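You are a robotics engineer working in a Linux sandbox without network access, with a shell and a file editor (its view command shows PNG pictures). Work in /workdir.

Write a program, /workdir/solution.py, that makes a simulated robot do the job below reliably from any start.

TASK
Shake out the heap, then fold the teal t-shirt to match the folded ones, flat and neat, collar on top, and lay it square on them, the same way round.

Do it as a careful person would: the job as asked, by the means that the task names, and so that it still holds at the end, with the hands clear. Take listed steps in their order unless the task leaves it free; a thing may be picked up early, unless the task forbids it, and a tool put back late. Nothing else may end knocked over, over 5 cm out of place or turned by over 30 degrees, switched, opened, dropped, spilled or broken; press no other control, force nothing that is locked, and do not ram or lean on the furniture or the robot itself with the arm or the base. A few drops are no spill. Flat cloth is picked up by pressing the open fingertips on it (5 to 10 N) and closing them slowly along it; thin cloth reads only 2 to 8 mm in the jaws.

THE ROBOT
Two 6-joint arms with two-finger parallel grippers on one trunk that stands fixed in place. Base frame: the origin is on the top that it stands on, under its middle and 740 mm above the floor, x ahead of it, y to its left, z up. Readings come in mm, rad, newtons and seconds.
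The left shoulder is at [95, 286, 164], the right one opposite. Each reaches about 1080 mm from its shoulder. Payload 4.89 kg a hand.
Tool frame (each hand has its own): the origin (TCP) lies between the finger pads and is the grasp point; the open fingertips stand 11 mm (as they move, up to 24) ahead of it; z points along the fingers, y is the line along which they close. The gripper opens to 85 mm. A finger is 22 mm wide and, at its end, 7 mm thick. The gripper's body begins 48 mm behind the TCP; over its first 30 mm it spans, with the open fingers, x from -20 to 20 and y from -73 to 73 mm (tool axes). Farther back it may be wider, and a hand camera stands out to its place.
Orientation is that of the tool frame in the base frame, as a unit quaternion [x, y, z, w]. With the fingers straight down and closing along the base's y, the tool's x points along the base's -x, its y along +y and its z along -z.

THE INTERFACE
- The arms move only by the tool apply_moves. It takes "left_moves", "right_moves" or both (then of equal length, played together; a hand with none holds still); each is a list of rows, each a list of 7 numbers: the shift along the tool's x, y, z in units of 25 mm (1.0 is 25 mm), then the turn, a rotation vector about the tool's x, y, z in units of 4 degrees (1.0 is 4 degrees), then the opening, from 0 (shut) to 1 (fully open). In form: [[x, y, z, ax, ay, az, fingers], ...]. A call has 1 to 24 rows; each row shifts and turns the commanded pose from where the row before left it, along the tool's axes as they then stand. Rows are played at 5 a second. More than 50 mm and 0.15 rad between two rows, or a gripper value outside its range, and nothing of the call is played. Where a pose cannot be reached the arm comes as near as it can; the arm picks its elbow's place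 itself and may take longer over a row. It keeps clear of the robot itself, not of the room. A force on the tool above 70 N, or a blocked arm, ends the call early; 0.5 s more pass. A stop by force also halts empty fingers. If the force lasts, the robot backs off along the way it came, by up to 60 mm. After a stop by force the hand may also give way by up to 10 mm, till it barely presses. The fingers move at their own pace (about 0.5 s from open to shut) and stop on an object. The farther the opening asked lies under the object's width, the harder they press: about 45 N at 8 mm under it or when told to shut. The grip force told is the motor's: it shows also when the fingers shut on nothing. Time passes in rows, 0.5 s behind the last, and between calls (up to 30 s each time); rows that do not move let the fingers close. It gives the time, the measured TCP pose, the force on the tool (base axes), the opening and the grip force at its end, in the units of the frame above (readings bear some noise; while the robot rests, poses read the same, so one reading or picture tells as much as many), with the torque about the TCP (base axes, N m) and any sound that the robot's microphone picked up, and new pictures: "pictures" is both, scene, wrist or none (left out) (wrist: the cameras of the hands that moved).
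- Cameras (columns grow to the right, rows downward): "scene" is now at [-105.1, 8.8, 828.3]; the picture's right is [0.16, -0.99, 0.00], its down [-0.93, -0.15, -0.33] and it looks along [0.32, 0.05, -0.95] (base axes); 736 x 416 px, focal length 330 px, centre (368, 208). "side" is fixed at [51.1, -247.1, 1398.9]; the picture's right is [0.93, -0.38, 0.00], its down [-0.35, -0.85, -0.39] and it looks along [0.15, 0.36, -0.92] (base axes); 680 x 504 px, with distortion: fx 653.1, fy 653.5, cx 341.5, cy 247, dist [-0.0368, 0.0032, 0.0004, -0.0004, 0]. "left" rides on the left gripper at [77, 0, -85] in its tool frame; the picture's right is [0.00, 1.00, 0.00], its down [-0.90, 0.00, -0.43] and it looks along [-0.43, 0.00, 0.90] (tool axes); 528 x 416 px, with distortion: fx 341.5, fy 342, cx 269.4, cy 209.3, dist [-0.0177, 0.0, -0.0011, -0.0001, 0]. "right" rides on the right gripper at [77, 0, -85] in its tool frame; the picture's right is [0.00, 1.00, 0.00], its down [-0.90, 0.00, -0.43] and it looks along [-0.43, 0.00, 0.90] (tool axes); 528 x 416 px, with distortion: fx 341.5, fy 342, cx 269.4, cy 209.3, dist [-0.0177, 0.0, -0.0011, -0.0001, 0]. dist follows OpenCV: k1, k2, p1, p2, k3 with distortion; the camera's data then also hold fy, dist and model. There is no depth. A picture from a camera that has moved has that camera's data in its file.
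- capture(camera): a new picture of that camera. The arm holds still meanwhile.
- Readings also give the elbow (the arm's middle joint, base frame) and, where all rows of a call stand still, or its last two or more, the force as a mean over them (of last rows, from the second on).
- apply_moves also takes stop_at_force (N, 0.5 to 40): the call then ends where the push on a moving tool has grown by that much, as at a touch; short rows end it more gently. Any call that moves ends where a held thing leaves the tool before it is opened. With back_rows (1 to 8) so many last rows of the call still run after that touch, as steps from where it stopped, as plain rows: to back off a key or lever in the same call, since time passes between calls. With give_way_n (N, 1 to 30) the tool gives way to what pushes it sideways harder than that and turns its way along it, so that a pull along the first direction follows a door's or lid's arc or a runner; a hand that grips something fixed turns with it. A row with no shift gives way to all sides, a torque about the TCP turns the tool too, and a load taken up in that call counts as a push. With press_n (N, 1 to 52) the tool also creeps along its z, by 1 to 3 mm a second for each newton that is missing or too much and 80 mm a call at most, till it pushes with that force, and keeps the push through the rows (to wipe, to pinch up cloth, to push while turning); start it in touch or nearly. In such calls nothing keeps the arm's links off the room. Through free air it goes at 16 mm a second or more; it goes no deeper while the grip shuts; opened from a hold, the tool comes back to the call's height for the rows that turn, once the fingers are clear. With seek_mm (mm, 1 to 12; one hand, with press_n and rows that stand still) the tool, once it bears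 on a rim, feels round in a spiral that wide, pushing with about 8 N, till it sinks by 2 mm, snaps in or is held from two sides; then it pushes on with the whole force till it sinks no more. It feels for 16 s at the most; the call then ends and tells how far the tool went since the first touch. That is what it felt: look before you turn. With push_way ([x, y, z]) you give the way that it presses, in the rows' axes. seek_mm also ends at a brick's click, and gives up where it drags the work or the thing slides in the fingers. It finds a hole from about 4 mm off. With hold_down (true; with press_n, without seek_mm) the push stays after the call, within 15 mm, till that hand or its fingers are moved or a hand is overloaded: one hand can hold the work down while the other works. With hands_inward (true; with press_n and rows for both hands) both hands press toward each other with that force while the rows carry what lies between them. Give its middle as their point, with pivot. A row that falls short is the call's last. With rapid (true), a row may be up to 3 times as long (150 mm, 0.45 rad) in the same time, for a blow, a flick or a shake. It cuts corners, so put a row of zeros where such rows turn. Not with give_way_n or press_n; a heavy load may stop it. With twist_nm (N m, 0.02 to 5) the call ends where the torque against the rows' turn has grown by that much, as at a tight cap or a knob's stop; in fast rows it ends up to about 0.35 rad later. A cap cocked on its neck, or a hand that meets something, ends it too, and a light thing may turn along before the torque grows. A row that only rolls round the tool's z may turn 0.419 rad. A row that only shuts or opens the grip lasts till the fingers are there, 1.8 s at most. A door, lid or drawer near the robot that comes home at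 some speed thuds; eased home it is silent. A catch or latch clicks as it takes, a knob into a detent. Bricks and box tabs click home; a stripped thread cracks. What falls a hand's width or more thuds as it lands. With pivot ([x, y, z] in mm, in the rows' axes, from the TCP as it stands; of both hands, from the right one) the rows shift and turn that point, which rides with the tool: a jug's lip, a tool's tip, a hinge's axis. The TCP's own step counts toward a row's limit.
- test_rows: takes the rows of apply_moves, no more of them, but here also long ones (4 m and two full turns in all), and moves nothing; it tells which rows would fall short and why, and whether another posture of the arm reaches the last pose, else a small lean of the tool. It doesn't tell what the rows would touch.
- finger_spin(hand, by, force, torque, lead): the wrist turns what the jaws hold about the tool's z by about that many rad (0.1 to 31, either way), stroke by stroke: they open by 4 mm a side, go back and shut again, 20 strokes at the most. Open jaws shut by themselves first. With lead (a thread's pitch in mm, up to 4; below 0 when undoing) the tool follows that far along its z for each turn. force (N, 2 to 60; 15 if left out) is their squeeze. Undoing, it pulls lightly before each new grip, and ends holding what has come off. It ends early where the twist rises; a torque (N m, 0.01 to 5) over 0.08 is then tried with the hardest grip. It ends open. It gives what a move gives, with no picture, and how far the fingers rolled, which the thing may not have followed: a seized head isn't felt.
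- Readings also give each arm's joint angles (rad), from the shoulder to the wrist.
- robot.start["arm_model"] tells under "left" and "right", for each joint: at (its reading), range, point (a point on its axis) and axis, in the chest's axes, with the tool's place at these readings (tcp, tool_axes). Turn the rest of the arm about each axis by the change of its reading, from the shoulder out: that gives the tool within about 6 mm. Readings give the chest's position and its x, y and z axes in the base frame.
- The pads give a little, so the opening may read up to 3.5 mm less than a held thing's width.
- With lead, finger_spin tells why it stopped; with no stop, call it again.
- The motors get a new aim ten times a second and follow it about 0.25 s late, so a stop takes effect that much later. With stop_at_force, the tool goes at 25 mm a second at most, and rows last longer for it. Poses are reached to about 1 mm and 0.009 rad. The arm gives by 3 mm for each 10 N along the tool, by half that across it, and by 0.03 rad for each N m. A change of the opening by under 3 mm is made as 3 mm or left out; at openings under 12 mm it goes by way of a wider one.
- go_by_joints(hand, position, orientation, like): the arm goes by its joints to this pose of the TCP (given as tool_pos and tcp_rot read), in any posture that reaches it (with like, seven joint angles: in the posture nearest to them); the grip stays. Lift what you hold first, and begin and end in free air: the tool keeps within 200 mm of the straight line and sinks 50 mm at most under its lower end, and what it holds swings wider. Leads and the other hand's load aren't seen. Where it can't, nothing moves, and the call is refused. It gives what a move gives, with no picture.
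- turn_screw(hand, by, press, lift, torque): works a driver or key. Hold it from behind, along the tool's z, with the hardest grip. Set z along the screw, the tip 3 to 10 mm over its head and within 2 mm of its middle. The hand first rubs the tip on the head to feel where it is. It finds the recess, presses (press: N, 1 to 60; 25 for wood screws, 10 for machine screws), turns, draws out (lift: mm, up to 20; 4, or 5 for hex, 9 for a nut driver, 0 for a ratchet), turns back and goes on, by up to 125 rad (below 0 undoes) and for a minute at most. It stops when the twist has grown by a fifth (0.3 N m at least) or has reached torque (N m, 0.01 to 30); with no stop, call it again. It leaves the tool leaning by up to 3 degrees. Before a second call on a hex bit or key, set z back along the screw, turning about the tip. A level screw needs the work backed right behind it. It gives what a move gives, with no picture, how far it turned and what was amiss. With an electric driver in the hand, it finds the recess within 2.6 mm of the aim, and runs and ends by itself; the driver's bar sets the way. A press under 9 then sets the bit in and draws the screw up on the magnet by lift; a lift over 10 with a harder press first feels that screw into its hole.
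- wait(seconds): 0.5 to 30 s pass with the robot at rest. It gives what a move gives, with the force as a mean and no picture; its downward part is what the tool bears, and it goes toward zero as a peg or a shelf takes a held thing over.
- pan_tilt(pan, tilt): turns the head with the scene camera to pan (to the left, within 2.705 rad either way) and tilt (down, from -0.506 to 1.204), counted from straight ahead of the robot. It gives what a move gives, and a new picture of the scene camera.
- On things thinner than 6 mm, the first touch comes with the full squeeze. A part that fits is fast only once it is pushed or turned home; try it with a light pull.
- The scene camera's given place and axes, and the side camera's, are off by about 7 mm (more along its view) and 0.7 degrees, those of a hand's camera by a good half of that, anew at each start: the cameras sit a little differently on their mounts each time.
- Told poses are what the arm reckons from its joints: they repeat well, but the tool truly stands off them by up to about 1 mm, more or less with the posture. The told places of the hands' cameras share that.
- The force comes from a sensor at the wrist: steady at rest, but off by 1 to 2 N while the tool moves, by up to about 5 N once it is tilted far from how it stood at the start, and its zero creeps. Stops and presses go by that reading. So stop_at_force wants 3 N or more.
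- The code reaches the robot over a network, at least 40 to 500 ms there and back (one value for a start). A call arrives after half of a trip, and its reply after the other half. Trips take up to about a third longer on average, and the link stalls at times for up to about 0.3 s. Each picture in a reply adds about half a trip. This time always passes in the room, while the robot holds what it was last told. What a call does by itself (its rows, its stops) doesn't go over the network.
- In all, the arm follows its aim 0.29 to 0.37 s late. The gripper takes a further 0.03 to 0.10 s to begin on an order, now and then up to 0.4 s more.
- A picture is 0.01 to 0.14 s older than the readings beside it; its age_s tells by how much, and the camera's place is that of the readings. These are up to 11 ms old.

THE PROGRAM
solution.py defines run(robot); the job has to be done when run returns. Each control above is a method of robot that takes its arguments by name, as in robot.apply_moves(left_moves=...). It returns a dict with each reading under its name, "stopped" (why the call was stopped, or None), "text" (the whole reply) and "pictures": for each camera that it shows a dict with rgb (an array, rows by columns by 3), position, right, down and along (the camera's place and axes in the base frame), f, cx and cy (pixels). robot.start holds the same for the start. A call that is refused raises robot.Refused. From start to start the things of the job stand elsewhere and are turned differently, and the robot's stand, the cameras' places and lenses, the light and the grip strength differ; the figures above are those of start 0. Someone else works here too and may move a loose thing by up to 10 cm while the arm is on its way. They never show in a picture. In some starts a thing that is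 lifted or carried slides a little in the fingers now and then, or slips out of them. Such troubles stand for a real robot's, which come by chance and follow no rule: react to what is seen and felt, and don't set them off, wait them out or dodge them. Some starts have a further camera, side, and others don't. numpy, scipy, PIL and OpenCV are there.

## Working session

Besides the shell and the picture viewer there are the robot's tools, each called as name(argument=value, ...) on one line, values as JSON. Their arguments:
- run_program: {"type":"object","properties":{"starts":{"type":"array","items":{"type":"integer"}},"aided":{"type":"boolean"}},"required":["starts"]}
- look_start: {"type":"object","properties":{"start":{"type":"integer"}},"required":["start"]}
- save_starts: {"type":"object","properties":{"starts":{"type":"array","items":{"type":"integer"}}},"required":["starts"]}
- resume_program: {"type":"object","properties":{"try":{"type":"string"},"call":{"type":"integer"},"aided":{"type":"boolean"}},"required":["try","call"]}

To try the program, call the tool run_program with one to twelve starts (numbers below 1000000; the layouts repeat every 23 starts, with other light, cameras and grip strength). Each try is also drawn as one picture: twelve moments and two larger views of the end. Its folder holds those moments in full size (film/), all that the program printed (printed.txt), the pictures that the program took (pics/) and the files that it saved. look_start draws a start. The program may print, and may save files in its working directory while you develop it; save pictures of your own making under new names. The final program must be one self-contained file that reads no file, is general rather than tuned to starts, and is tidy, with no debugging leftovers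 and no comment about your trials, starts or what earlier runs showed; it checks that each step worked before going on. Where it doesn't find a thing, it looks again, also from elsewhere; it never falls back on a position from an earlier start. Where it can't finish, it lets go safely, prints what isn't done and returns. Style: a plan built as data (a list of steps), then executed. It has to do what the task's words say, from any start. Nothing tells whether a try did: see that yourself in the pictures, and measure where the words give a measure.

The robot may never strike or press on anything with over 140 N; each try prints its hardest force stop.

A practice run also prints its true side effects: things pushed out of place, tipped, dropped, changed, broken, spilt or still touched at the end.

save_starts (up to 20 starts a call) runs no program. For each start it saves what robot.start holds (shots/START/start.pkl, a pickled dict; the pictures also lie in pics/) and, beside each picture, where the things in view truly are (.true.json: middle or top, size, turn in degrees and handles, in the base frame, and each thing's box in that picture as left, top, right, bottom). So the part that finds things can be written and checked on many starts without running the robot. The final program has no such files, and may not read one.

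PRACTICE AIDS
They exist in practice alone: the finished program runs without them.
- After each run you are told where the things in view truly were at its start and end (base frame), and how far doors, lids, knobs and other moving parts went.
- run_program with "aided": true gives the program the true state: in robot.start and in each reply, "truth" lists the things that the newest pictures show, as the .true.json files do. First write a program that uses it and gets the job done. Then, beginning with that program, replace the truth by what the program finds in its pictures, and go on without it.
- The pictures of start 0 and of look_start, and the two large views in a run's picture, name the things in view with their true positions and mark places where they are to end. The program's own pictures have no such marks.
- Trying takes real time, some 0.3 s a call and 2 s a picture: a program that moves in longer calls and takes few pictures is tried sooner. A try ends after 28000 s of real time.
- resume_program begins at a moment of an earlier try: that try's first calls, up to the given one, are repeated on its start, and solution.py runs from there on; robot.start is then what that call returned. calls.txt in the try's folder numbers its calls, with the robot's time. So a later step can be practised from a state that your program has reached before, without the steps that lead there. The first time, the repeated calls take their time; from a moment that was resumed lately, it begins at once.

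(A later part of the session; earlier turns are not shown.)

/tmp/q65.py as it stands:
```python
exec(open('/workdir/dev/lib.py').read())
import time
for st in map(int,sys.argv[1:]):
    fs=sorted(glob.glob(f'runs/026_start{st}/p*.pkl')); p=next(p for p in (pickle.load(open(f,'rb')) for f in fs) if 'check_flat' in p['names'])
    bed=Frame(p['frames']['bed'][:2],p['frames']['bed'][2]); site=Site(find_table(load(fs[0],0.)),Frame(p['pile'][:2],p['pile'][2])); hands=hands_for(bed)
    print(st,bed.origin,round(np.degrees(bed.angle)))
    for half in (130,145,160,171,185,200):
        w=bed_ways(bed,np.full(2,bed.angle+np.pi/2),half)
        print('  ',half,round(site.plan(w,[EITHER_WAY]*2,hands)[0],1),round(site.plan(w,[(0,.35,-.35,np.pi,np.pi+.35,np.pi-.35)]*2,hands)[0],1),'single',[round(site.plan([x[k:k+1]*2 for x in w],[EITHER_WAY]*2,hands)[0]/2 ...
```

```bash
cd /workdir && cat /tmp/q64.py; cat /tmp/q59.py; for d in runs/026_*; do echo "== $d"; grep -E "^!!|flatness|neatness \[|fit_box|hang ->|lay_flat" $d/log.txt | cut -c1-170 | head -70; done 2>/dev/null | head -330
```

```text
exec(open('/workdir/dev/lib.py').read())
import os
ims=[];labs=[]
for d in sorted(glob.glob('/workdir/runs/'+sys.argv[1])):
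    fs=sorted(glob.glob(d+'/p[0-9]*.pkl')); P=[pickle.load(open(f,'rb')) for f in fs]
    for i,p in enumerate(P):
        if 'neatness' not in p['names']: continue
        k=max(j for j in range(i) if 'stack' in P[j]['names'] and 'see' in P[j]['names'])
        for j,z,key in ((k,18.,'shirt'),(i,65.,'pile')):
            q=P[j]; v=load(fs[j],z); im=v.rgb[...,::-1].copy(); T=q['state'].get('truth') or []; T=T if isinstance(T,list) else T['things']
            t=[t for t in T if t['name']=='teal t-shirt']; pl=[t for r in P[:j+1] for t in (lambda T:T if isinstance(T,list) else T['things'])(r['state'].get('truth') or []) if t['name'].startswith('folded') and t['centre'][2]>30][::-1]
            if key=='pile': C=Frame(q['pile'][:2],q['pile'][2]); 
            else: C=Frame(q['frames']['shirt'][:2],q['frames']['shirt'][2]); C=Frame(C([117,0]),C.angle)
            draw(im,C(CORNERS*PILE_HALF),(0,255,255))
            if t:
                t=t[0]
                for n,Q in enumerate(t['own_corners']+[t['neck']]): cv2.drawMarker(im,tuple(px(Q).tolist()),[(0,0,255),(0,0,255),(0,255,255),(0,255,255),(255,0,255)][n],cv2.MARKER_CROSS,5,1)
                if key=='pile':
                    R=Frame(pl[0]['centre'][:2],np.radians(pl[0]['yaw']-90)) if 1 else C
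                    print(d[-3:],'seen pile vs true',R.local(C.origin).round(),round(np.degrees(wrap(C.angle-R.angle)),1),'middle',R.local(np.array(t['centre'])).round(),'neck',R.local(np.array(t['neck'])).round(),'hem',R.local(np.array(t['own_corners'][:2])).round().tolist(),[c[2] for c in t['own_corners'][:2]],R.local(np.array(t['corners'])).round().astype(int).tolist(),t['top_z'])
            a=np.arange(165,-165,-1.1); Q=C(np.stack(np.meshgrid(a,a,indexing='ij'),-1)); c=((Q-CORNER)/CELL).astype(np.float32)
            ims.append(cv2.remap(im,c[...,1],c[...,0],cv2.INTER_CUBIC)); labs.append(d[-3:]+' '+key)
mont(ims,'/workdir/dev/a.png',6,1,labs)
exec(open('/workdir/dev/lib.py').read())
n=int(sys.argv[1]); v,table,pile=site_of(n); aside,lane,bed,trail=[Frame(*x) for x in pickle.load(open(f'/tmp/places{n}.pkl','rb'))]; site=Site(table,aside)
print('bed',bed.origin,np.degrees(bed.angle),'pile',aside.origin,np.degrees(aside.angle))
j=Job.__new__(Job); j.site=site; j.shirt=bed
w=View.__new__(View); m=filled(bed(EDGE)); w.teal=m; w.wood=~m; w.purple=m&False; w.seen=m|True; s=Sight(w,m)
for side in (-1,1):
    for g in SLEEVE_GRIPS:
        print(side,g,bed(g*[1,side]).round(),site.pinch_turns(bed(g*[1,side]),bed.angle),round(site.plan(*side_ways(bed,side,[g,CORNER_GRIP]))[0],1),round(site.plan(*side_ways(bed,side,[g]))[0],1))
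    print([[g.round().tolist() for g in gs] for gs in j.loose_grips(s,side)])
im=v.rgb[...,::-1].copy(); draw(im,bed(EDGE)); draw(im,aside(CORNERS*BOARD_HALF),(255,0,0)); edge(im,site.free>0,(0,255,0)); draw(im,lane(np.vstack([LANE_EDGE,LANE_EDGE[::-1]*[1,-1]])),(0,255,255))
cv2.imwrite(f'/workdir/dev/a{n}.png',crop(im,-200,750,-700,700))
== runs/026_start161
#79 t=245.9 real=1902 cpu=87  travel<approach<pinch<take<lay_flat | l [332, 320, 43] F[-0.2, -0.6, 0.2] w42.4 | r [455, 39, 42] F[-0.1, 0.3, 0.1] w42.0
#80 t=247.9 real=1909 cpu=87  approach<pinch<take<lay_flat | l [333, 319, 3] F[0.1, -0.8, 0.8] w42.8 | r [452, 41, 4] F[0.2, -0.5, 0.7] w42.0
#81 t=255.3 real=1961 cpu=87  squeeze<pinch<take<lay_flat | l [333, 319, 5] F[0.0, -0.6, 3.1] w2.8 | r [453, 42, 4] F[-1.7, -0.4, 7.6] w3.2
#82 t=258.6 real=1986 cpu=87  hang<lay_flat | l [348, 186, 516] F[0.1, 0.8, -0.8] w2.8 | r [125, 1, 515] F[0.0, 0.7, 0.0] w3.2
#83 t=261.3 real=2000 cpu=87  hang<lay_flat | l [374, 208, 519] F[-1.3, -0.9, -0.4] w2.8 | r [101, -20, 517] F[1.1, 1.9, 0.0] w3.2 STOP stopped in row 5 (right hand): the
#84 t=264.6 real=2027 cpu=87  shake<hang<lay_flat | l [366, 201, 518] F[0.2, -0.9, -0.1] w2.4 | r [109, -13, 518] F[-0.3, 1.2, -0.2] w3.2
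#85 t=268.2 real=2056 cpu=87  lay<lay_flat | l [205, 372, 466] F[0.5, -2.7, -0.9] w2.4 | r [-29, 177, 465] F[0.4, -0.4, -0.1] w3.2
#86 t=272.6 real=2092 cpu=87  put<lay<lay_flat | l [490, 34, 11] F[0.5, -1.1, -0.4] w2.4 | r [256, -169, 17] F[0.8, 0.5, 1.4] w2.8
#87 t=274.0 real=2102 cpu=87  grip<put<lay<lay_flat | l [490, 34, 11] F[-0.6, -0.6, 0.8] w34.4 | r [256, -169, 17] F[0.7, 0.1, 1.4] w34.0
#88 t=275.3 real=2111 cpu=87  put<lay<lay_flat | l [506, 12, 79] F[1.0, -1.5, 0.1] w34.4 | r [274, -183, 79] F[0.5, 0.4, 0.8] w34.0
     flatness [4.493, 2.003, 2.447, 0.037, 247.713]
     fit_box [247.  72.] -52 size [467. 220.] out 13 in -11
     fit_box [329. -42.] -52 size [231. 222.] out 8 in -8
     fit_box [553. 331.] 292 size [236. 226.] out 10 in -13
     neatness [-96.79, 19.84, -0.05, 17.56, 10.04]
== runs/026_start162
#91 t=266.4 real=2253 cpu=77  travel<approach<pinch<take<lay_flat | l [369, -3, 41] F[0.2, -0.2, 0.0] w42.0 | r [240, -281, 45] F[0.4, 1.1, -0.1] w42.5
#92 t=267.5 real=2262 cpu=77  approach<pinch<take<lay_flat | l [370, -4, 4] F[-0.5, 0.5, 1.7] w42.0 | r [242, -281, 6] F[-0.2, 0.7, 1.2] w42.5
#93 t=270.4 real=2287 cpu=77  squeeze<pinch<take<lay_flat | l [370, -4, 5] F[-1.0, 0.8, 5.9] w3.5 | r [241, -281, 7] F[0.5, 2.4, 5.4] w2.8
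#94 t=272.9 real=2315 cpu=77  hang<lay_flat | l [307, -52, 517] F[0.3, -0.2, -1.6] w3.2 | r [123, -272, 517] F[0.5, 0.3, -0.7] w2.8
#95 t=275.5 real=2341 cpu=77  hang<lay_flat | l [327, -27, 519] F[-0.6, -1.6, -1.3] w3.2 | r [102, -299, 519] F[1.6, 2.4, -0.5] w2.8 STOP stopped in row 5 (left hand): th
#96 t=279.8 real=2383 cpu=77  shake<hang<lay_flat | l [321, -34, 519] F[0.3, -0.9, -1.5] w3.2 | r [108, -291, 519] F[1.1, 0.5, -0.5] w2.8
#97 t=282.6 real=2408 cpu=77  lay<lay_flat | l [139, 123, 465] F[0.6, -0.6, -0.8] w3.2 | r [-80, -137, 465] F[1.6, 0.5, -0.5] w2.8
#98 t=286.9 real=2455 cpu=77  put<lay<lay_flat | l [480, -162, 14] F[-2.4, -0.2, -0.2] w3.2 | r [262, -422, 15] F[0.6, 2.0, -0.5] w2.8
#99 t=288.2 real=2465 cpu=77  grip<put<lay<lay_flat | l [480, -162, 14] F[-1.6, 0.3, -0.4] w34.5 | r [262, -422, 15] F[0.0, 1.5, -0.3] w34.0
#100 t=289.5 real=2474 cpu=77  put<lay<lay_flat | l [500, -179, 80] F[-1.7, 0.0, -1.2] w34.5 | r [280, -440, 79] F[1.0, 1.1, -1.1] w34.0
     flatness [3.164, 6.131, 8.855, 0.03, 216.317]
!! fold the right side in: the arms have no room to take the cloth there
!! fold the right side in: the arms have no room to take the cloth there
!! fold the right side in: the arms have no room to take the cloth there
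#197 t=538.9 real=4020 cpu=86  travel<approach<pinch<take<lay_flat | l [367, 45, 42] F[0.7, 0.1, -0.3] w42.0 | r [270, -254, 44] F[0.7, 1.5, 0.1] w42.0
#198 t=540.0 real=4025 cpu=86  approach<pinch<take<lay_flat | l [367, 45, 3] F[-0.3, 0.1, -0.4] w42.0 | r [271, -254, 4] F[-0.1, 0.7, 1.7] w42.0
#199 t=547.1 real=4070 cpu=86  squeeze<pinch<take<lay_flat | l [367, 45, 4] F[-1.3, -1.1, 7.3] w3.2 | r [271, -253, 5] F[1.1, 2.9, 5.6] w3.2
#200 t=549.6 real=4086 cpu=86  hang<lay_flat | l [310, -49, 517] F[0.3, 0.1, -1.6] w2.8 | r [122, -276, 517] F[0.3, 1.2, -1.1] w2.8
#201 t=551.8 real=4096 cpu=86  hang<lay_flat | l [324, -32, 518] F[-0.5, -1.4, -1.0] w2.8 | r [107, -293, 519] F[1.5, 2.5, -0.3] w2.8 STOP stopped in row 3 (left hand): t
#202 t=555.2 real=4117 cpu=86  shake<hang<lay_flat | l [318, -39, 518] F[1.0, -1.1, -1.1] w2.8 | r [113, -286, 519] F[1.0, 1.2, -0.7] w2.8
#203 t=558.0 real=4129 cpu=87  lay<lay_flat | l [137, 117, 466] F[0.4, -0.9, -0.7] w2.8 | r [-72, -133, 464] F[1.8, 0.9, -0.6] w2.8
#204 t=562.1 real=4154 cpu=87  put<lay<lay_flat | l [477, -168, 12] F[-2.5, -0.1, -0.5] w2.8 | r [268, -418, 13] F[1.3, 1.7, -0.3] w2.8
#205 t=563.4 real=4160 cpu=87  grip<put<lay<lay_flat | l [477, -168, 12] F[-2.0, 0.0, -0.4] w33.5 | r [268, -418, 13] F[0.4, 1.3, -0.3] w34.0
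#206 t=564.7 real=4168 cpu=87  put<lay<lay_flat | l [497, -185, 79] F[-1.5, 0.4, -0.8] w33.5 | r [286, -436, 79] F[0.4, 1.2, -0.8] w34.0
     flatness [5.735, 2.662, 6.667, 0.012, 196.392]
     fit_box [ 245. -168.] -37 size [467. 212.] out 13 in -15
     fit_box [ 377. -271.] -31 size [234. 219.] out 12 in -18
     fit_box [335. 263.] 10 size [241. 214.] out 9 in -17
     neatness [-78.21, -3.04, 0.03, 14.46, 8.71]
!! check it on the pile: the shirt does not lie neatly on the pile
#309 t=840.6 real=5608 cpu=97  travel<approach<pinch<take<lay_flat | l [403, 10, 45] F[0.6, 0.4, 0.1] w42.0 | r [270, -279, 43] F[0.3, 1.6, -0.3] w42.0
#310 t=841.7 real=5611 cpu=97  approach<pinch<take<lay_flat | l [405, 11, 3] F[-0.2, 0.5, 1.2] w42.0 | r [269, -283, 4] F[0.0, 1.7, 1.3] w42.0
#311 t=845.2 real=5628 cpu=97  squeeze<pinch<take<lay_flat | l [405, 10, 4] F[-0.4, 0.3, 4.3] w3.2 | r [269, -283, 5] F[0.9, 2.1, 1.0] w3.2
#312 t=847.9 real=5643 cpu=97  hang<lay_flat | l [312, -47, 516] F[0.5, -0.3, -1.6] w3.2 | r [117, -279, 518] F[0.2, 1.1, -1.6] w3.2
#313 t=850.0 real=5653 cpu=97  hang<lay_flat | l [327, -30, 518] F[-0.8, -2.1, -1.4] w3.2 | r [103, -296, 519] F[1.5, 2.9, -1.1] w3.2 STOP stopped in row 3 (left hand): t
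#314 t=853.5 real=5670 cpu=97  shake<hang<lay_flat | l [321, -37, 518] F[1.0, -0.7, -1.0] w3.2 | r [109, -289, 519] F[0.7, 1.3, -0.9] w3.2
#315 t=856.3 real=5681 cpu=97  lay<lay_flat | l [138, 122, 465] F[-0.2, -0.7, -1.1] w3.2 | r [-77, -136, 464] F[1.4, 1.4, -0.9] w3.2
#316 t=860.8 real=5704 cpu=97  put<lay<lay_flat | l [481, -163, 14] F[-2.7, -0.3, -0.4] w2.8 | r [263, -420, 12] F[0.3, 2.0, -0.3] w3.2
#317 t=862.1 real=5709 cpu=97  grip<put<lay<lay_flat | l [481, -163, 14] F[-2.2, 0.2, -0.2] w34.0 | r [263, -420, 12] F[0.2, 1.7, -0.4] w34.0
#318 t=863.4 real=5713 cpu=97  put<lay<lay_flat | l [499, -181, 80] F[-1.9, 0.1, -1.0] w34.0 | r [283, -438, 79] F[0.4, 1.8, -1.7] w34.0
     flatness [4.341, 3.806, 22.814, 0.018, 194.998]
!! check that it lies flat: the shirt does not lie flat and face down
!! Not done: lay it face down; check that it lies flat; fold the right side in; fold the left side in; fold it in half; lay it on the pile; check it on the pile; push the
== runs/026_start165
#79 t=200.8 real=1467 cpu=23  travel<approach<pinch<take<lay_flat | l [510, 15, 43] F[0.5, -0.3, 0.3] w42.5 | r [384, -273, 42] F[-0.2, 0.0, 0.2] w41.4
#80 t=202.5 real=1479 cpu=23  approach<pinch<take<lay_flat | l [510, 16, 3] F[-0.5, 0.0, 0.5] w42.9 | r [386, -273, 3] F[0.0, -0.3, 0.5] w41.4
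#81 t=209.8 real=1563 cpu=23  squeeze<pinch<take<lay_flat | l [509, 15, 4] F[-1.5, 0.1, 7.0] w7.8 | r [386, -273, 4] F[1.0, -0.1, 5.1] w3.7
#82 t=212.1 real=1594 cpu=23  hang<lay_flat | l [329, 69, 517] F[0.7, 0.1, -0.8] w3.3 | r [253, -221, 518] F[0.3, 0.7, -0.7] w3.7
#83 t=213.9 real=1610 cpu=23  hang<lay_flat | l [335, 88, 518] F[-0.1, -1.4, -0.3] w3.3 | r [248, -240, 519] F[0.3, 2.3, -0.7] w3.7 STOP stopped in row 3 (left hand): the
#84 t=217.0 real=1638 cpu=23  shake<hang<lay_flat | l [333, 78, 518] F[0.8, 0.0, -0.7] w3.3 | r [250, -231, 519] F[0.5, 1.0, -0.9] w3.7
#85 t=219.6 real=1657 cpu=23  lay<lay_flat | l [102, 144, 465] F[0.5, -0.6, -0.3] w3.3 | r [18, -172, 464] F[0.6, 1.1, -0.4] w3.7
#86 t=223.1 real=1689 cpu=23  put<lay<lay_flat | l [534, 30, 14] F[-1.3, -1.2, 0.2] w3.3 | r [449, -287, 15] F[-0.2, 2.1, -0.1] w3.7
#87 t=224.2 real=1698 cpu=23  grip<put<lay<lay_flat | l [533, 30, 14] F[-0.5, -0.1, 0.6] w34.0 | r [449, -287, 15] F[-0.3, 0.8, 0.1] w34.4
#88 t=225.3 real=1706 cpu=23  put<lay<lay_flat | l [556, 23, 79] F[-0.3, 0.0, 0.1] w34.0 | r [472, -295, 80] F[-0.3, 0.5, -0.3] w34.4
     flatness [5.202, 2.972, 8.424, 0.001, 214.793]
     fit_box [319. -98.] -14 size [469. 224.] out 10 in -15
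     fit_box [ 451. -125.] -14 size [224. 225.] out 10 in -7
     fit_box [293. 290.] 356 size [241. 227.] out 10 in -16
     neatness [-101.38, 5.03, -0.06, 11.68, 10.07]
== runs/026_start166
#103 t=303.3 real=2280 cpu=36  travel<approach<pinch<take<lay_flat | l [479, -51, 43] F[0.0, 0.4, 0.3] w42.2 | r [358, -312, 43] F[-0.2, 0.7, 0.1] w41.5
#104 t=304.3 real=2283 cpu=37  approach<pinch<take<lay_flat | l [480, -51, 3] F[0.1, 0.5, 0.9] w42.2 | r [357, -313, 3] F[0.1, 0.3, 0.3] w41.5
#105 t=311.7 real=2353 cpu=37  squeeze<pinch<take<lay_flat | l [480, -51, 4] F[-1.2, -1.3, 6.5] w2.4 | r [357, -313, 5] F[0.5, 0.2, 1.9] w3.1
#106 t=314.1 real=2383 cpu=37  hang<lay_flat | l [298, -4, 517] F[-0.5, -0.5, -1.2] w2.4 | r [225, -268, 517] F[0.1, 0.4, -0.4] w2.7
#107 t=316.0 real=2400 cpu=37  hang<lay_flat | l [303, 16, 518] F[-1.2, -2.6, -1.4] w2.4 | r [219, -288, 518] F[0.8, 2.9, -0.5] w2.7 STOP stopped in row 3 (left hand): th
#108 t=319.2 real=2430 cpu=37  shake<hang<lay_flat | l [301, 7, 518] F[-0.6, -0.6, -0.9] w2.4 | r [223, -278, 518] F[0.3, 0.7, -0.7] w2.7
#109 t=322.1 real=2452 cpu=37  lay<lay_flat | l [75, 64, 465] F[-0.4, 0.0, -0.9] w2.4 | r [0, -217, 465] F[0.8, 1.5, -0.7] w2.7
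#110 t=325.8 real=2483 cpu=37  put<lay<lay_flat | l [505, -53, 14] F[0.1, 0.2, -0.2] w2.4 | r [432, -332, 15] F[0.2, 0.8, 0.2] w2.7
#111 t=327.0 real=2491 cpu=37  grip<put<lay<lay_flat | l [505, -53, 15] F[0.2, 0.4, 0.1] w34.3 | r [431, -332, 15] F[-0.3, 0.2, -0.1] w34.0
#112 t=328.2 real=2500 cpu=37  put<lay<lay_flat | l [530, -57, 79] F[-0.1, 0.7, -0.6] w34.3 | r [454, -337, 79] F[0.0, 0.4, -1.6] w34.0
     flatness [4.524, 2.532, 6.787, 0.005, 222.534]
     fit_box [ 288. -150.] -15 size [460. 208.] out 11 in -12
     fit_box [ 434. -180.] -17 size [230. 212.] out 6 in -12
     fit_box [215. 223.] 355 size [240. 216.] out 15 in -20
     neatness [-81.39, -0.07, -0.0, 20.2, 15.09]
!! check it on the pile: the shirt does not lie neatly on the pile
!! spread it out: the shirt is still tangled
!! spread it out: stopped in row 1 (left hand): the force on the tool passed its limit at 70 N (the readings are from after the stop); the commanded pose is now the measu
!! spread it out: stopped in row 1 (left hand): the force on the tool passed its limit at 70 N (the readings are from after the stop); the commanded pose is now the measu
!! spread it out: stopped in row 1 (left hand): the force on the tool passed its limit at 70 N (the readings are from after the stop); the commanded pose is now the measu
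!! Not done: lay it face down; check that it lies flat; fold the right side in; fold the left side in; fold it in half; lay it on the pile; check it on the pile; push the
== runs/026_start167
#63 t=191.8 real=1736 cpu=155  travel<approach<pinch<take<lay_flat | l [506, 177, 42] F[0.4, -0.1, -0.5] w42.1 | r [549, -76, 43] F[-0.5, -1.2, 0.7] w42.1
#64 t=192.8 real=1742 cpu=155  approach<pinch<take<lay_flat | l [506, 177, 4] F[0.1, -0.2, 0.5] w42.1 | r [550, -75, 4] F[-1.0, -0.9, 3.7] w42.3
#65 t=200.4 real=1813 cpu=155  squeeze<pinch<take<lay_flat | l [507, 176, 4] F[-1.4, 1.0, 7.4] w2.8 | r [550, -74, 6] F[-1.4, 0.6, 7.0] w2.3
#66 t=203.7 real=1848 cpu=155  hang<lay_flat | l [232, 217, 518] F[-0.2, -0.4, -1.1] w2.3 | r [456, 133, 516] F[0.7, -0.1, -0.2] w2.3
#67 t=206.2 real=1869 cpu=155  hang<lay_flat | l [203, 227, 519] F[2.0, -0.4, -1.2] w2.3 | r [485, 123, 517] F[-0.6, 0.3, -0.5] w2.3 STOP stopped in row 4 (right hand): t
#68 t=209.4 real=1899 cpu=155  shake<hang<lay_flat | l [212, 223, 518] F[0.0, 0.0, -1.3] w2.3 | r [476, 126, 518] F[0.0, 0.0, -0.5] w2.3
< truncated lines 140-233 >
...] F[-1.4, -2.1, -0.7] w3.7 | r [129, -17, 517] F[2.2, 0.7, -0.9] w2.7 STOP stopped in row 4 (left hand): t
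#179 t=535.9 real=3777 cpu=102  shake<hang<lay_flat | l [369, 147, 518] F[0.1, -1.1, -0.8] w3.7 | r [138, -11, 518] F[0.6, -0.3, -0.1] w2.7
#180 t=539.0 real=3792 cpu=102  lay<lay_flat | l [239, 338, 466] F[-0.6, -2.2, 0.7] w3.7 | r [3, 174, 465] F[1.7, 0.7, -0.4] w2.7
#181 t=542.8 real=3814 cpu=102  put<lay<lay_flat | l [495, -23, 13] F[-0.9, -0.6, 0.2] w3.7 | r [258, -194, 17] F[1.8, 2.3, -0.3] w2.7
#182 t=544.0 real=3820 cpu=102  grip<put<lay<lay_flat | l [496, -23, 13] F[0.0, -0.6, 0.1] w33.7 | r [257, -194, 16] F[0.1, 1.1, -0.3] w34.0
#183 t=545.4 real=3826 cpu=102  put<lay<lay_flat | l [508, -47, 79] F[0.3, -0.5, 0.3] w33.7 | r [272, -212, 80] F[0.2, 1.3, -0.2] w34.0
     flatness [6.099, 2.859, 10.497, 0.015, 194.619]
     fit_box [301.  55.] -57 size [451. 218.] out 18 in -18
     fit_box [362. -60.] -53 size [212. 220.] out 21 in -24
     fit_box [632. 275.] 298 size [233. 229.] out 7 in -18
     neatness [-107.23, 18.9, 0.01, 23.42, 6.7]
!! check it on the pile: the shirt does not lie neatly on the pile
#256 t=733.2 real=4810 cpu=110  travel<approach<pinch<take<lay_flat | l [439, 156, 42] F[0.5, -0.7, -0.1] w42.5 | r [266, -106, 43] F[0.4, 0.2, 0.0] w42.5
#257 t=734.2 real=4813 cpu=110  approach<pinch<take<lay_flat | l [440, 156, 3] F[0.1, -1.0, 0.2] w42.5 | r [265, -104, 3] F[-0.5, -0.1, 1.4] w42.5
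#258 t=741.5 real=4862 cpu=110  squeeze<pinch<take<lay_flat | l [440, 156, 4] F[1.6, -0.7, 3.1] w2.7 | r [265, -103, 4] F[0.3, 0.2, 3.1] w3.1
#259 t=744.0 real=4881 cpu=110  hang<lay_flat | l [374, 154, 517] F[0.5, -0.7, -0.9] w2.7 | r [133, -16, 517] F[0.7, -0.6, -0.9] w3.1
#260 t=746.4 real=4893 cpu=110  hang<lay_flat | l [395, 168, 518] F[-1.1, -1.6, -1.0] w2.7 | r [111, -32, 518] F[2.1, 1.0, -0.6] w3.1 STOP stopped in row 4 (left hand): t
#261 t=749.6 real=4910 cpu=110  shake<hang<lay_flat | l [388, 162, 518] F[0.4, -1.1, -0.5] w2.7 | r [119, -27, 518] F[0.5, -0.4, -0.4] w3.1
#262 t=753.1 real=4926 cpu=110  lay<lay_flat | l [246, 350, 466] F[0.8, -0.4, 0.4] w2.7 | r [-11, 171, 465] F[0.5, 0.6, -0.7] w3.1
#263 t=756.9 real=4944 cpu=110  put<lay<lay_flat | l [498, -15, 13] F[0.4, -0.1, -0.1] w2.7 | r [242, -195, 15] F[0.4, 1.5, -0.2] w3.1
#264 t=758.1 real=4950 cpu=110  grip<put<lay<lay_flat | l [498, -15, 13] F[0.8, -0.4, 0.2] w33.7 | r [242, -195, 15] F[0.2, 1.0, -0.5] w34.0
#265 t=759.3 real=4955 cpu=110  put<lay<lay_flat | l [515, -35, 80] F[0.6, 0.0, -0.1] w33.7 | r [259, -214, 79] F[0.6, 1.2, -0.6] w34.3
     flatness [7.595, 5.055, 6.413, 0.003, 220.705]
     fit_box [252.  24.] -56 size [456. 212.] out 12 in -19
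     fit_box [336. -76.] -53 size [211. 219.] out 16 in -9
!! lay it on the pile: the shirt is not folded square
!! shake out the heap: the cloth is not in the fingers
!! spread it out: the time is up
!! Not done: spread it out; lay it face down; check that it lies flat; fold the right side in; fold the left side in; fold it in half; lay it on the pile; check it on the
== runs/026_start171
!! push the pile aside if room is short: the shirt lies where the board has to be pushed
#88 t=282.6 real=2064 cpu=130  travel<approach<pinch<take<lay_flat | l [583, 120, 43] F[0.9, -0.2, -1.0] w41.4 | r [362, -102, 43] F[0.1, 0.2, -0.3] w41.4
#89 t=283.5 real=2068 cpu=130  approach<pinch<take<lay_flat | l [587, 122, 3] F[1.2, -0.6, 0.5] w42.2 | r [361, -103, 3] F[0.1, 0.5, 0.9] w41.4
#90 t=290.5 real=2148 cpu=130  squeeze<pinch<take<lay_flat | l [587, 121, 4] F[-1.0, 0.4, 6.9] w3.0 | r [362, -103, 5] F[-0.9, 2.4, 7.0] w3.7
#91 t=293.0 real=2175 cpu=130  hang<lay_flat | l [375, 159, 515] F[-0.3, 0.4, -1.4] w3.0 | r [130, -13, 517] F[0.5, 0.0, -2.1] w3.3
#92 t=294.6 real=2186 cpu=130  hang<lay_flat | l [385, 166, 516] F[-1.3, -0.3, -0.9] w3.0 | r [120, -19, 517] F[1.0, 0.5, -1.7] w3.3 STOP stopped in row 2 (right hand): t
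#93 t=297.7 real=2215 cpu=131  shake<hang<lay_flat | l [377, 160, 516] F[0.2, 0.5, -1.9] w3.0 | r [128, -14, 517] F[0.7, 0.2, -2.3] w3.3
#94 t=301.1 real=2240 cpu=131  lay<lay_flat | l [246, 358, 465] F[1.3, 0.2, -1.4] w3.0 | r [-13, 176, 466] F[0.7, 0.1, -0.7] w3.3
#95 t=304.7 real=2271 cpu=131  put<lay<lay_flat | l [504, -5, 15] F[-0.3, 0.1, -0.6] w3.0 | r [243, -189, 14] F[-0.7, 0.7, -0.3] w3.3
#96 t=305.8 real=2280 cpu=131  grip<put<lay<lay_flat | l [504, -5, 14] F[0.3, 0.2, -0.2] w33.7 | r [242, -189, 14] F[-0.7, 0.9, -0.5] w34.4
#97 t=307.0 real=2289 cpu=131  put<lay<lay_flat | l [517, -27, 79] F[0.3, 0.4, -1.5] w33.7 | r [258, -209, 79] F[-0.1, 0.4, -1.6] w34.4
     flatness [4.065, 1.767, 15.141, 0.003, 233.632]
     fit_box [274.  40.] -55 size [467. 216.] out 10 in -21
     fit_box [351. -69.] -55 size [210. 217.] out 22 in -10
!! lay it on the pile: the shirt is not folded square
!! shake out the heap: the cloth is not in the fingers
!! shake out the heap: the cloth is not in the fingers
#236 t=651.1 real=4414 cpu=143  travel<approach<pinch<take<lay_flat | l [570, 100, 44] F[0.7, 0.4, -0.1] w42.2 | r [333, -104, 43] F[0.6, 0.0, 0.5] w42.5
#237 t=652.1 real=4418 cpu=143  approach<pinch<take<lay_flat | l [568, 101, 5] F[0.9, 1.4, 2.7] w42.5 | r [334, -103, 3] F[-0.3, 0.5, 1.4] w42.5
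#238 t=655.0 real=4438 cpu=143  squeeze<pinch<take<lay_flat | l [568, 101, 6] F[-0.8, 0.2, 7.3] w2.2 | r [335, -103, 5] F[-1.0, 1.2, 4.9] w2.2
#239 t=657.7 real=4460 cpu=143  hang<lay_flat | l [372, 159, 516] F[0.2, -0.2, -0.6] w2.2 | r [130, -10, 516] F[0.5, 0.5, -1.5] w2.2
#240 t=661.4 real=4479 cpu=143  hang<lay_flat | l [427, 195, 520] F[-2.2, -1.2, -0.6] w2.2 | r [80, -48, 520] F[2.7, 2.2, -1.8] w2.2 STOP stopped in row 6 (left hand): th
#241 t=664.5 real=4495 cpu=143  shake<hang<lay_flat | l [419, 189, 520] F[-0.7, -0.1, -1.1] w2.2 | r [87, -43, 520] F[1.3, 0.2, -1.3] w2.2
#242 t=668.0 real=4513 cpu=143  lay<lay_flat | l [245, 356, 465] F[1.4, 0.2, -0.5] w2.2 | r [-9, 177, 466] F[0.3, -0.4, 0.4] w2.2
#243 t=671.5 real=4535 cpu=143  put<lay<lay_flat | l [503, -9, 14] F[-0.4, 0.5, 0.0] w2.2 | r [245, -188, 13] F[-1.2, 0.4, -0.3] w2.2
#244 t=672.7 real=4541 cpu=143  grip<put<lay<lay_flat | l [502, -8, 14] F[-0.6, 0.6, 0.0] w34.4 | r [245, -188, 13] F[-1.2, 0.4, -0.3] w34.4
#245 t=673.8 real=4544 cpu=143  put<lay<lay_flat | l [516, -30, 79] F[0.6, 0.2, -1.9] w34.4 | r [259, -207, 79] F[-1.1, 0.6, -0.7] w34.4
     flatness [3.645, 3.628, 47.479, 0.066, 200.518]
!! check that it lies flat: the shirt does not lie flat and face down
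#264 t=725.3 real=4758 cpu=146  travel<approach<pinch<take<lay_flat | l [577, 62, 44] F[0.8, 0.4, 0.6] w42.5 | r [359, -123, 43] F[0.0, 0.0, 1.0] w42.5
#265 t=726.5 real=4762 cpu=146  approach<pinch<take<lay_flat | l [579, 62, 3] F[0.8, 0.6, 0.2] w42.5 | r [361, -122, 3] F[-0.6, -0.3, 1.9] w42.5
#266 t=733.9 real=4813 cpu=146  squeeze<pinch<take<lay_flat | l [579, 62, 4] F[-1.6, -1.3, 8.3] w3.3 | r [362, -121, 4] F[0.3, 0.5, 7.6] w3.7
#267 t=736.5 real=4827 cpu=146  hang<lay_flat | l [361, 147, 515] F[0.0, 0.7, -0.9] w3.3 | r [146, -4, 519] F[0.8, 0.0, -2.3] w3.7
#268 t=738.8 real=4838 cpu=146  hang<lay_flat | l [388, 166, 517] F[-1.6, -0.4, 0.0] w3.3 | r [119, -22, 520] F[1.3, 1.9, -1.8] w3.7 STOP stopped in row 4 (left hand): th
#269 t=742.0 real=4856 cpu=146  shake<hang<lay_flat | l [379, 160, 518] F[-0.2, -0.3, -0.9] w3.3 | r [127, -16, 520] F[0.0, 0.7, -1.3] w3.7
#270 t=745.2 real=4876 cpu=146  lay<lay_flat | l [246, 358, 465] F[0.6, -0.5, -0.8] w3.3 | r [-13, 176, 465] F[0.9, 0.2, 0.4] w3.7
#271 t=748.8 real=4899 cpu=146  put<lay<lay_flat | l [504, -6, 14] F[-0.7, -0.4, -1.3] w3.0 | r [239, -189, 14] F[0.0, 1.7, 0.0] w3.7
#272 t=749.9 real=4903 cpu=146  grip<put<lay<lay_flat | l [504, -6, 14] F[0.3, 0.3, -1.2] w34.0 | r [239, -189, 14] F[-0.7, 0.9, 0.4] w33.7
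#273 t=751.1 real=4906 cpu=146  put<lay<lay_flat | l [516, -28, 79] F[0.9, 0.5, -0.7] w34.0 | r [258, -209, 80] F[-0.2, 0.6, 0.1] w33.7
     flatness [6.988, 1.736, 10.778, 0.014, 211.012]
     fit_box [254.  51.] -54 size [467. 218.] out 11 in -16
     fit_box [342. -67.] -54 size [227. 220.] out 4 in -6
     fit_box [420. 426.] 339 size [245. 219.] out 10 in -16
     neatness [-95.89, -6.07, -0.03, 22.09, 9.51]
!! check it on the pile: the shirt does not lie neatly on the pile
!! spread it out: the time is up
!! Not done: spread it out; lay it face down; check that it lies flat; fold the right side in; fold the left side in; fold it in half; lay it on the pile; check it on the
== runs/026_start174
#65 t=174.2 real=1293 cpu=61  travel<approach<pinch<take<lay_flat | l [366, 110, 42] F[0.6, 0.2, -0.2] w42.5 | r [114, 121, 43] F[0.3, -0.6, 0.1] w42.5
#66 t=175.3 real=1299 cpu=61  approach<pinch<take<lay_flat | l [368, 110, 5] F[-0.6, 0.8, 6.8] w42.8 | r [114, 120, 4] F[-0.1, 0.2, 1.7] w42.5
#67 t=182.3 real=1385 cpu=61  squeeze<pinch<take<lay_flat | l [368, 109, 7] F[-1.1, 0.1, 7.1] w3.7 | r [115, 121, 5] F[2.2, 0.2, 7.5] w4.3
#68 t=185.5 real=1424 cpu=61  hang<lay_flat | l [282, -53, 517] F[-0.1, -0.5, -0.8] w3.1 | r [165, -257, 519] F[0.8, -0.1, -0.5] w4.0
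#69 t=187.2 real=1440 cpu=61  hang<lay_flat | l [291, -39, 518] F[-1.6, -3.4, -0.7] w3.1 | r [157, -272, 519] F[1.4, 2.5, -0.8] w4.0 STOP stopped in row 3 (right hand): t
#70 t=190.3 real=1472 cpu=61  shake<hang<lay_flat | l [286, -48, 517] F[-0.2, -1.7, -0.6] w3.1 | r [162, -263, 520] F[0.4, 0.3, -0.3] w3.7
#71 t=193.2 real=1498 cpu=61  lay<lay_flat | l [93, 67, 466] F[0.1, -2.4, -0.7] w3.1 | r [-35, -155, 465] F[1.3, 1.8, -0.8] w3.7
#72 t=196.7 real=1536 cpu=61  put<lay<lay_flat | l [481, -154, 15] F[-2.2, -0.5, 1.0] w3.1 | r [349, -376, 13] F[1.7, 2.0, 0.5] w3.7
#73 t=197.9 real=1548 cpu=61  grip<put<lay<lay_flat | l [481, -154, 15] F[-1.5, 1.1, 0.1] w34.1 | r [349, -377, 13] F[0.4, 0.9, 1.6] w33.5
#74 t=199.0 real=1556 cpu=61  put<lay<lay_flat | l [500, -168, 79] F[-1.5, 1.4, 0.2] w34.1 | r [373, -389, 79] F[0.7, 0.3, -0.7] w34.1
     flatness [29.847, 22.891, 19.11, 0.146, 174.706]
!! check that it lies flat: the shirt does not lie flat and face down
#77 t=205.2 real=1570 cpu=62  travel<approach<pinch<take<lay_flat | l [484, -125, 43] F[0.4, 0.0, 0.0] w41.5 | r [358, -396, 43] F[0.2, 0.5, -0.3] w41.9
#78 t=206.4 real=1577 cpu=62  approach<pinch<take<lay_flat | l [486, -123, 4] F[-0.4, 0.4, 3.3] w41.9 | r [360, -394, 4] F[1.0, 0.1, 3.7] w41.9
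#79 t=213.7 real=1655 cpu=62  squeeze<pinch<take<lay_flat | l [487, -124, 5] F[-1.3, 0.3, 6.7] w2.8 | r [361, -394, 6] F[-1.6, 0.9, 7.1] w3.7
#80 t=216.2 real=1683 cpu=62  hang<lay_flat | l [294, -33, 516] F[-0.4, -0.4, -1.1] w2.8 | r [154, -280, 519] F[-0.1, 0.0, -0.8] w3.7
#81 t=220.4 real=1717 cpu=62  hang<lay_flat | l [330, 29, 520] F[-1.5, -2.9, -0.7] w2.8 | r [116, -341, 521] F[1.7, 2.0, -0.6] w3.7 STOP stopped in row 7 (left hand): the
#82 t=224.0 real=1747 cpu=62  shake<hang<lay_flat | l [325, 21, 521] F[-0.1, -1.3, -0.8] w2.8 | r [121, -332, 521] F[0.5, 0.1, -0.5] w3.7
#83 t=226.8 real=1770 cpu=62  lay<lay_flat | l [96, 90, 464] F[0.3, -0.7, -0.6] w2.8 | r [-53, -168, 465] F[1.0, 0.1, -0.9] w3.7
#84 t=230.5 real=1808 cpu=62  put<lay<lay_flat | l [482, -131, 15] F[-1.5, 1.1, 0.9] w2.8 | r [331, -392, 15] F[1.3, 0.4, 0.5] w3.1
#85 t=231.7 real=1819 cpu=62  grip<put<lay<lay_flat | l [482, -131, 14] F[-1.6, 0.8, 0.7] w33.5 | r [332, -392, 15] F[1.0, 0.2, 0.1] w34.4
#86 t=232.8 real=1827 cpu=62  put<lay<lay_flat | l [503, -146, 79] F[-1.0, 1.4, -0.3] w33.5 | r [354, -404, 80] F[1.4, 0.7, -0.6] w34.4
     flatness [6.222, 3.044, 77.662, 0.071, 194.344]
!! check that it lies flat: the shirt does not lie flat and face down
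#125 t=329.1 real=2504 cpu=66  travel<approach<pinch<take<lay_flat | l [447, 86, 43] F[0.5, -0.6, -0.6] w41.9 | r [421, -203, 42] F[0.2, -0.2, 0.1] w42.5
#126 t=330.1 real=2508 cpu=66  approach<pinch<take<lay_flat | l [447, 86, 4] F[1.0, 0.4, 3.5] w41.9 | r [423, -202, 3] F[0.0, -0.4, 0.7] w42.5
#127 t=337.4 real=2574 cpu=66  squeeze<pinch<take<lay_flat | l [447, 85, 5] F[-1.2, -1.5, 7.9] w3.1 | r [423, -201, 4] F[-1.6, -0.3, 8.2] w3.1
#128 t=340.9 real=2606 cpu=66  hang<lay_flat | l [289, -38, 517] F[-0.3, -0.9, -1.2] w3.1 | r [153, -273, 517] F[0.2, 0.2, -0.5] w3.1
#129 t=342.9 real=2621 cpu=66  hang<lay_flat | l [300, -19, 518] F[-0.5, -2.8, -0.7] w3.1 | r [143, -292, 517] F[1.1, 1.9, -0.6] w3.1 STOP stopped in row 3 (left hand): t
#130 t=346.1 real=2649 cpu=66  shake<hang<lay_flat | l [296, -28, 518] F[0.1, -1.0, -0.7] w3.1 | r [148, -284, 518] F[0.3, 0.2, -0.3] w3.1
#131 t=348.5 real=2668 cpu=67  lay<lay_flat | l [96, 92, 465] F[-0.1, -1.6, -0.7] w3.1 | r [-56, -169, 466] F[1.6, 0.6, -0.4] w3.1
#132 t=352.3 real=2701 cpu=67  put<lay<lay_flat | l [480, -131, 13] F[-1.6, 0.8, -0.1] w3.1 | r [331, -388, 12] F[1.3, 1.0, 0.0] w3.1
#133 t=354.4 real=2715 cpu=67  grip<put<lay<lay_flat | l [480, -131, 13] F[-1.5, 0.9, 0.1] w34.1 | r [331, -388, 12] F[1.1, 0.3, 0.1] w34.4
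#134 t=355.5 real=2721 cpu=67  put<lay<lay_flat | l [504, -144, 79] F[-1.4, 1.1, 0.4] w34.1 | r [352, -405, 79] F[1.4, 0.2, -0.6] w34.4
     flatness [5.427, 3.146, 8.965, 0.014, 195.692]
     fit_box [ 239. -175.] -28 size [474. 226.] out 18 in -18
     fit_box [ 368. -241.] -34 size [230. 230.] out 16 in -11
     fit_box [361. 317.] 345 size [233. 224.] out 12 in -16
     neatness [-98.52, 5.19, -0.04, 10.37, 11.77]
== runs/026_start179
!! spread it out: the shirt is still tangled
!! shake it out from a tip: stopped in row 4 (right hand): the held thing left the tool; the commanded pose is now the measured one
!! spread it out: the shirt is still tangled
!! spread it out: the shirt is still tangled
!! spread it out: the shirt is still tangled
#355 t=835.2 real=5531 cpu=41  travel<approach<pinch<take<lay_flat | l [464, 115, 43] F[0.2, 0.1, -1.2] w42.1 | r [449, -151, 44] F[0.0, -0.2, -0.1] w42.1
#356 t=836.2 real=5533 cpu=41  approach<pinch<take<lay_flat | l [465, 113, 4] F[-0.2, 0.6, 0.7] w42.1 | r [449, -151, 3] F[-0.2, -0.9, 3.1] w42.3
#357 t=843.1 real=5570 cpu=41  squeeze<pinch<take<lay_flat | l [465, 112, 5] F[0.9, -1.6, 6.2] w3.2 | r [449, -150, 5] F[0.3, 1.7, 7.1] w3.7
#358 t=845.7 real=5585 cpu=41  hang<lay_flat | l [282, 58, 516] F[0.6, -0.2, -1.5] w3.2 | r [261, -186, 517] F[-0.1, -0.4, -1.8] w3.7
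#359 t=848.6 real=5600 cpu=41  hang<lay_flat | l [286, 103, 518] F[0.3, -1.9, -1.1] w3.2 | r [257, -233, 519] F[0.1, 2.3, -0.9] w3.7 STOP stopped in row 5 (left hand): th
#360 t=851.7 real=5619 cpu=41  shake<hang<lay_flat | l [285, 93, 518] F[1.0, -0.4, -1.6] w3.2 | r [258, -222, 518] F[0.3, 0.6, -1.5] w3.7
#361 t=854.3 real=5632 cpu=42  lay<lay_flat | l [49, 117, 465] F[1.0, -0.7, -1.4] w3.2 | r [20, -205, 465] F[0.5, 1.5, -0.9] w3.7
#362 t=858.0 real=5651 cpu=42  put<lay<lay_flat | l [492, 80, 14] F[-0.3, -0.6, -1.0] w3.2 | r [465, -241, 15] F[-0.4, 1.3, -0.5] w3.7
#363 t=859.1 real=5656 cpu=42  grip<put<lay<lay_flat | l [491, 80, 14] F[0.1, 0.3, -1.3] w34.0 | r [465, -241, 15] F[-0.5, 0.7, -0.6] w34.5
```

```bash
cd /workdir && export OMP_NUM_THREADS=1; (timeout 500 python3 /tmp/q65.py 161 162 167 171 > /tmp/o1.txt 2>&1 &) ; timeout 500 python3 /tmp/q65.py 174 183 180 166; sleep 5; cat /tmp/o1.txt
```

```text
174 [ 258. -176.] -30
   130 0.8 0.8 single [0.0, 0.0, 0.2, 0.1, 0.0, 0.0, 0.0]
   145 1.0 1.0 single [0.1, 0.0, 0.2, 0.1, 0.0, 0.0, 0.0]
   160 1.1 1.1 single [0.1, 0.0, 0.2, 0.1, 0.1, 0.0, 0.0]
   171 1.4 1.4 single [0.1, 0.0, 0.3, 0.1, 0.1, 0.0, 0.0]
   185 1.7 1.7 single [0.1, 0.0, 0.4, 0.2, 0.1, 0.0, 0.0]
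   200 1.8 1.8 single [0.1, 0.0, 0.4, 0.3, 0.1, 0.0, 0.0]
183 [288. 190.] 215
   130 1.6 1.6 single [0.2, 0.3, 0.0, 0.1, 0.1, 0.2, 0.0]
   145 2.2 2.2 single [0.2, 0.3, 0.2, 0.1, 0.1, 0.2, 0.0]
   160 2.5 2.5 single [0.2, 0.3, 0.2, 0.1, 0.1, 0.3, 0.0]
   171 3.3 3.3 single [0.2, 0.3, 0.2, 0.2, 0.1, 0.5, 0.0]
   185 3.8 3.7 single [0.2, 0.3, 0.4, 0.3, 0.1, 0.5, 0.0]
   200 6.8 6.8 single [0.2, 0.3, 0.4, 0.8, 0.3, 0.6, 0.0]
180 [312.  46.] -45
   130 1.9 1.9 single [0.0, 1.0, 0.0, 0.0, 0.0, 0.0, 0.0]
   145 2.1 2.1 single [0.0, 1.0, 0.0, 0.0, 0.0, 0.0, 0.0]
   160 3.1 3.1 single [0.0, 1.6, 0.0, 0.0, 0.0, 0.0, 0.0]
   171 3.8 3.8 single [0.0, 2.3, 0.0, 0.0, 0.0, 0.0, 0.0]
   185 5.4 5.1 single [0.0, 3.2, 0.0, 0.0, 0.0, 0.0, 0.0]
   200 7.2 6.4 single [0.1, 4.3, 0.0, 0.0, 0.0, 0.0, 0.0]
166 [ 300. -146.] -15
   130 0.7 0.7 single [0.2, 0.0, 0.1, 0.0, 0.0, 0.0, 0.0]
   145 0.7 0.7 single [0.2, 0.0, 0.2, 0.0, 0.0, 0.0, 0.0]
   160 1.4 1.4 single [0.3, 0.0, 0.2, 0.0, 0.0, 0.0, 0.0]
   171 1.4 1.4 single [0.3, 0.1, 0.5, 0.0, 0.0, 0.0, 0.0]
   185 1.4 1.4 single [0.3, 0.1, 0.5, 0.0, 0.0, 0.0, 0.0]
   200 2.0 1.9 single [0.4, 0.1, 0.7, 0.0, 0.0, 0.0, 0.0]
161 [264.  64.] -50
   130 4.2 4.2 single [0.0, 3.0, 0.0, 0.0, 0.0, 0.0, 0.0]
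   145 5.9 5.6 single [0.1, 4.0, 0.0, 0.0, 0.0, 0.0, 0.0]
   160 7.5 6.7 single [0.2, 5.0, 0.0, 0.0, 0.0, 0.0, 0.0]
   171 8.6 8.0 single [0.2, 5.7, 0.1, 0.0, 0.0, 0.0, 0.0]
   185 10.2 11.0 single [0.4, 5.7, 0.3, 0.0, 0.0, 0.0, 0.0]
   200 11.1 10.9 single [0.7, 6.1, 0.6, 0.0, 0.0, 0.2, 0.0]
162 [ 246. -188.] -40
   130 1.3 1.3 single [0.0, 0.0, 0.1, 0.1, 0.1, 0.0, 0.2]
   145 1.2 1.2 single [0.0, 0.0, 0.2, 0.2, 0.1, 0.0, 0.0]
   160 1.3 1.3 single [0.0, 0.0, 0.2, 0.2, 0.2, 0.0, 0.0]
   171 2.0 2.0 single [0.0, 0.0, 0.2, 0.4, 0.2, 0.2, 0.0]
   185 2.8 2.8 single [0.0, 0.0, 0.2, 1.0, 0.3, 0.2, 0.1]
   200 100.0 100.0 single [0.0, 0.0, 0.2, 50.0, 0.4, 0.5, 0.2]
167 [330. 136.] 250
   130 4.4 4.2 single [0.6, 0.7, 0.0, 0.0, 0.1, 0.2, 0.2]
   145 4.9 4.7 single [0.6, 0.7, 0.0, 0.0, 0.2, 0.4, 0.4]
   160 5.0 4.8 single [0.7, 0.8, 0.1, 0.0, 0.2, 0.6, 0.6]
   171 6.8 5.8 single [0.7, 0.9, 0.1, 0.0, 0.3, 0.6, 0.8]
   185 100.0 100.0 single [0.9, 50.0, 0.1, 0.0, 0.3, 0.6, 1.2]
   200 100.0 100.0 single [1.0, 50.0, 0.3, 0.0, 0.3, 0.8, 1.7]
171 [276.  40.] -55
   130 3.0 3.0 single [0.0, 1.8, 0.0, 0.0, 0.0, 0.0, 0.0]
   145 3.9 3.9 single [0.0, 2.8, 0.0, 0.0, 0.0, 0.0, 0.0]
   160 6.1 5.2 single [0.1, 3.6, 0.0, 0.0, 0.0, 0.0, 0.0]
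   171 7.0 6.4 single [0.1, 4.1, 0.0, 0.0, 0.0, 0.2, 0.0]
```

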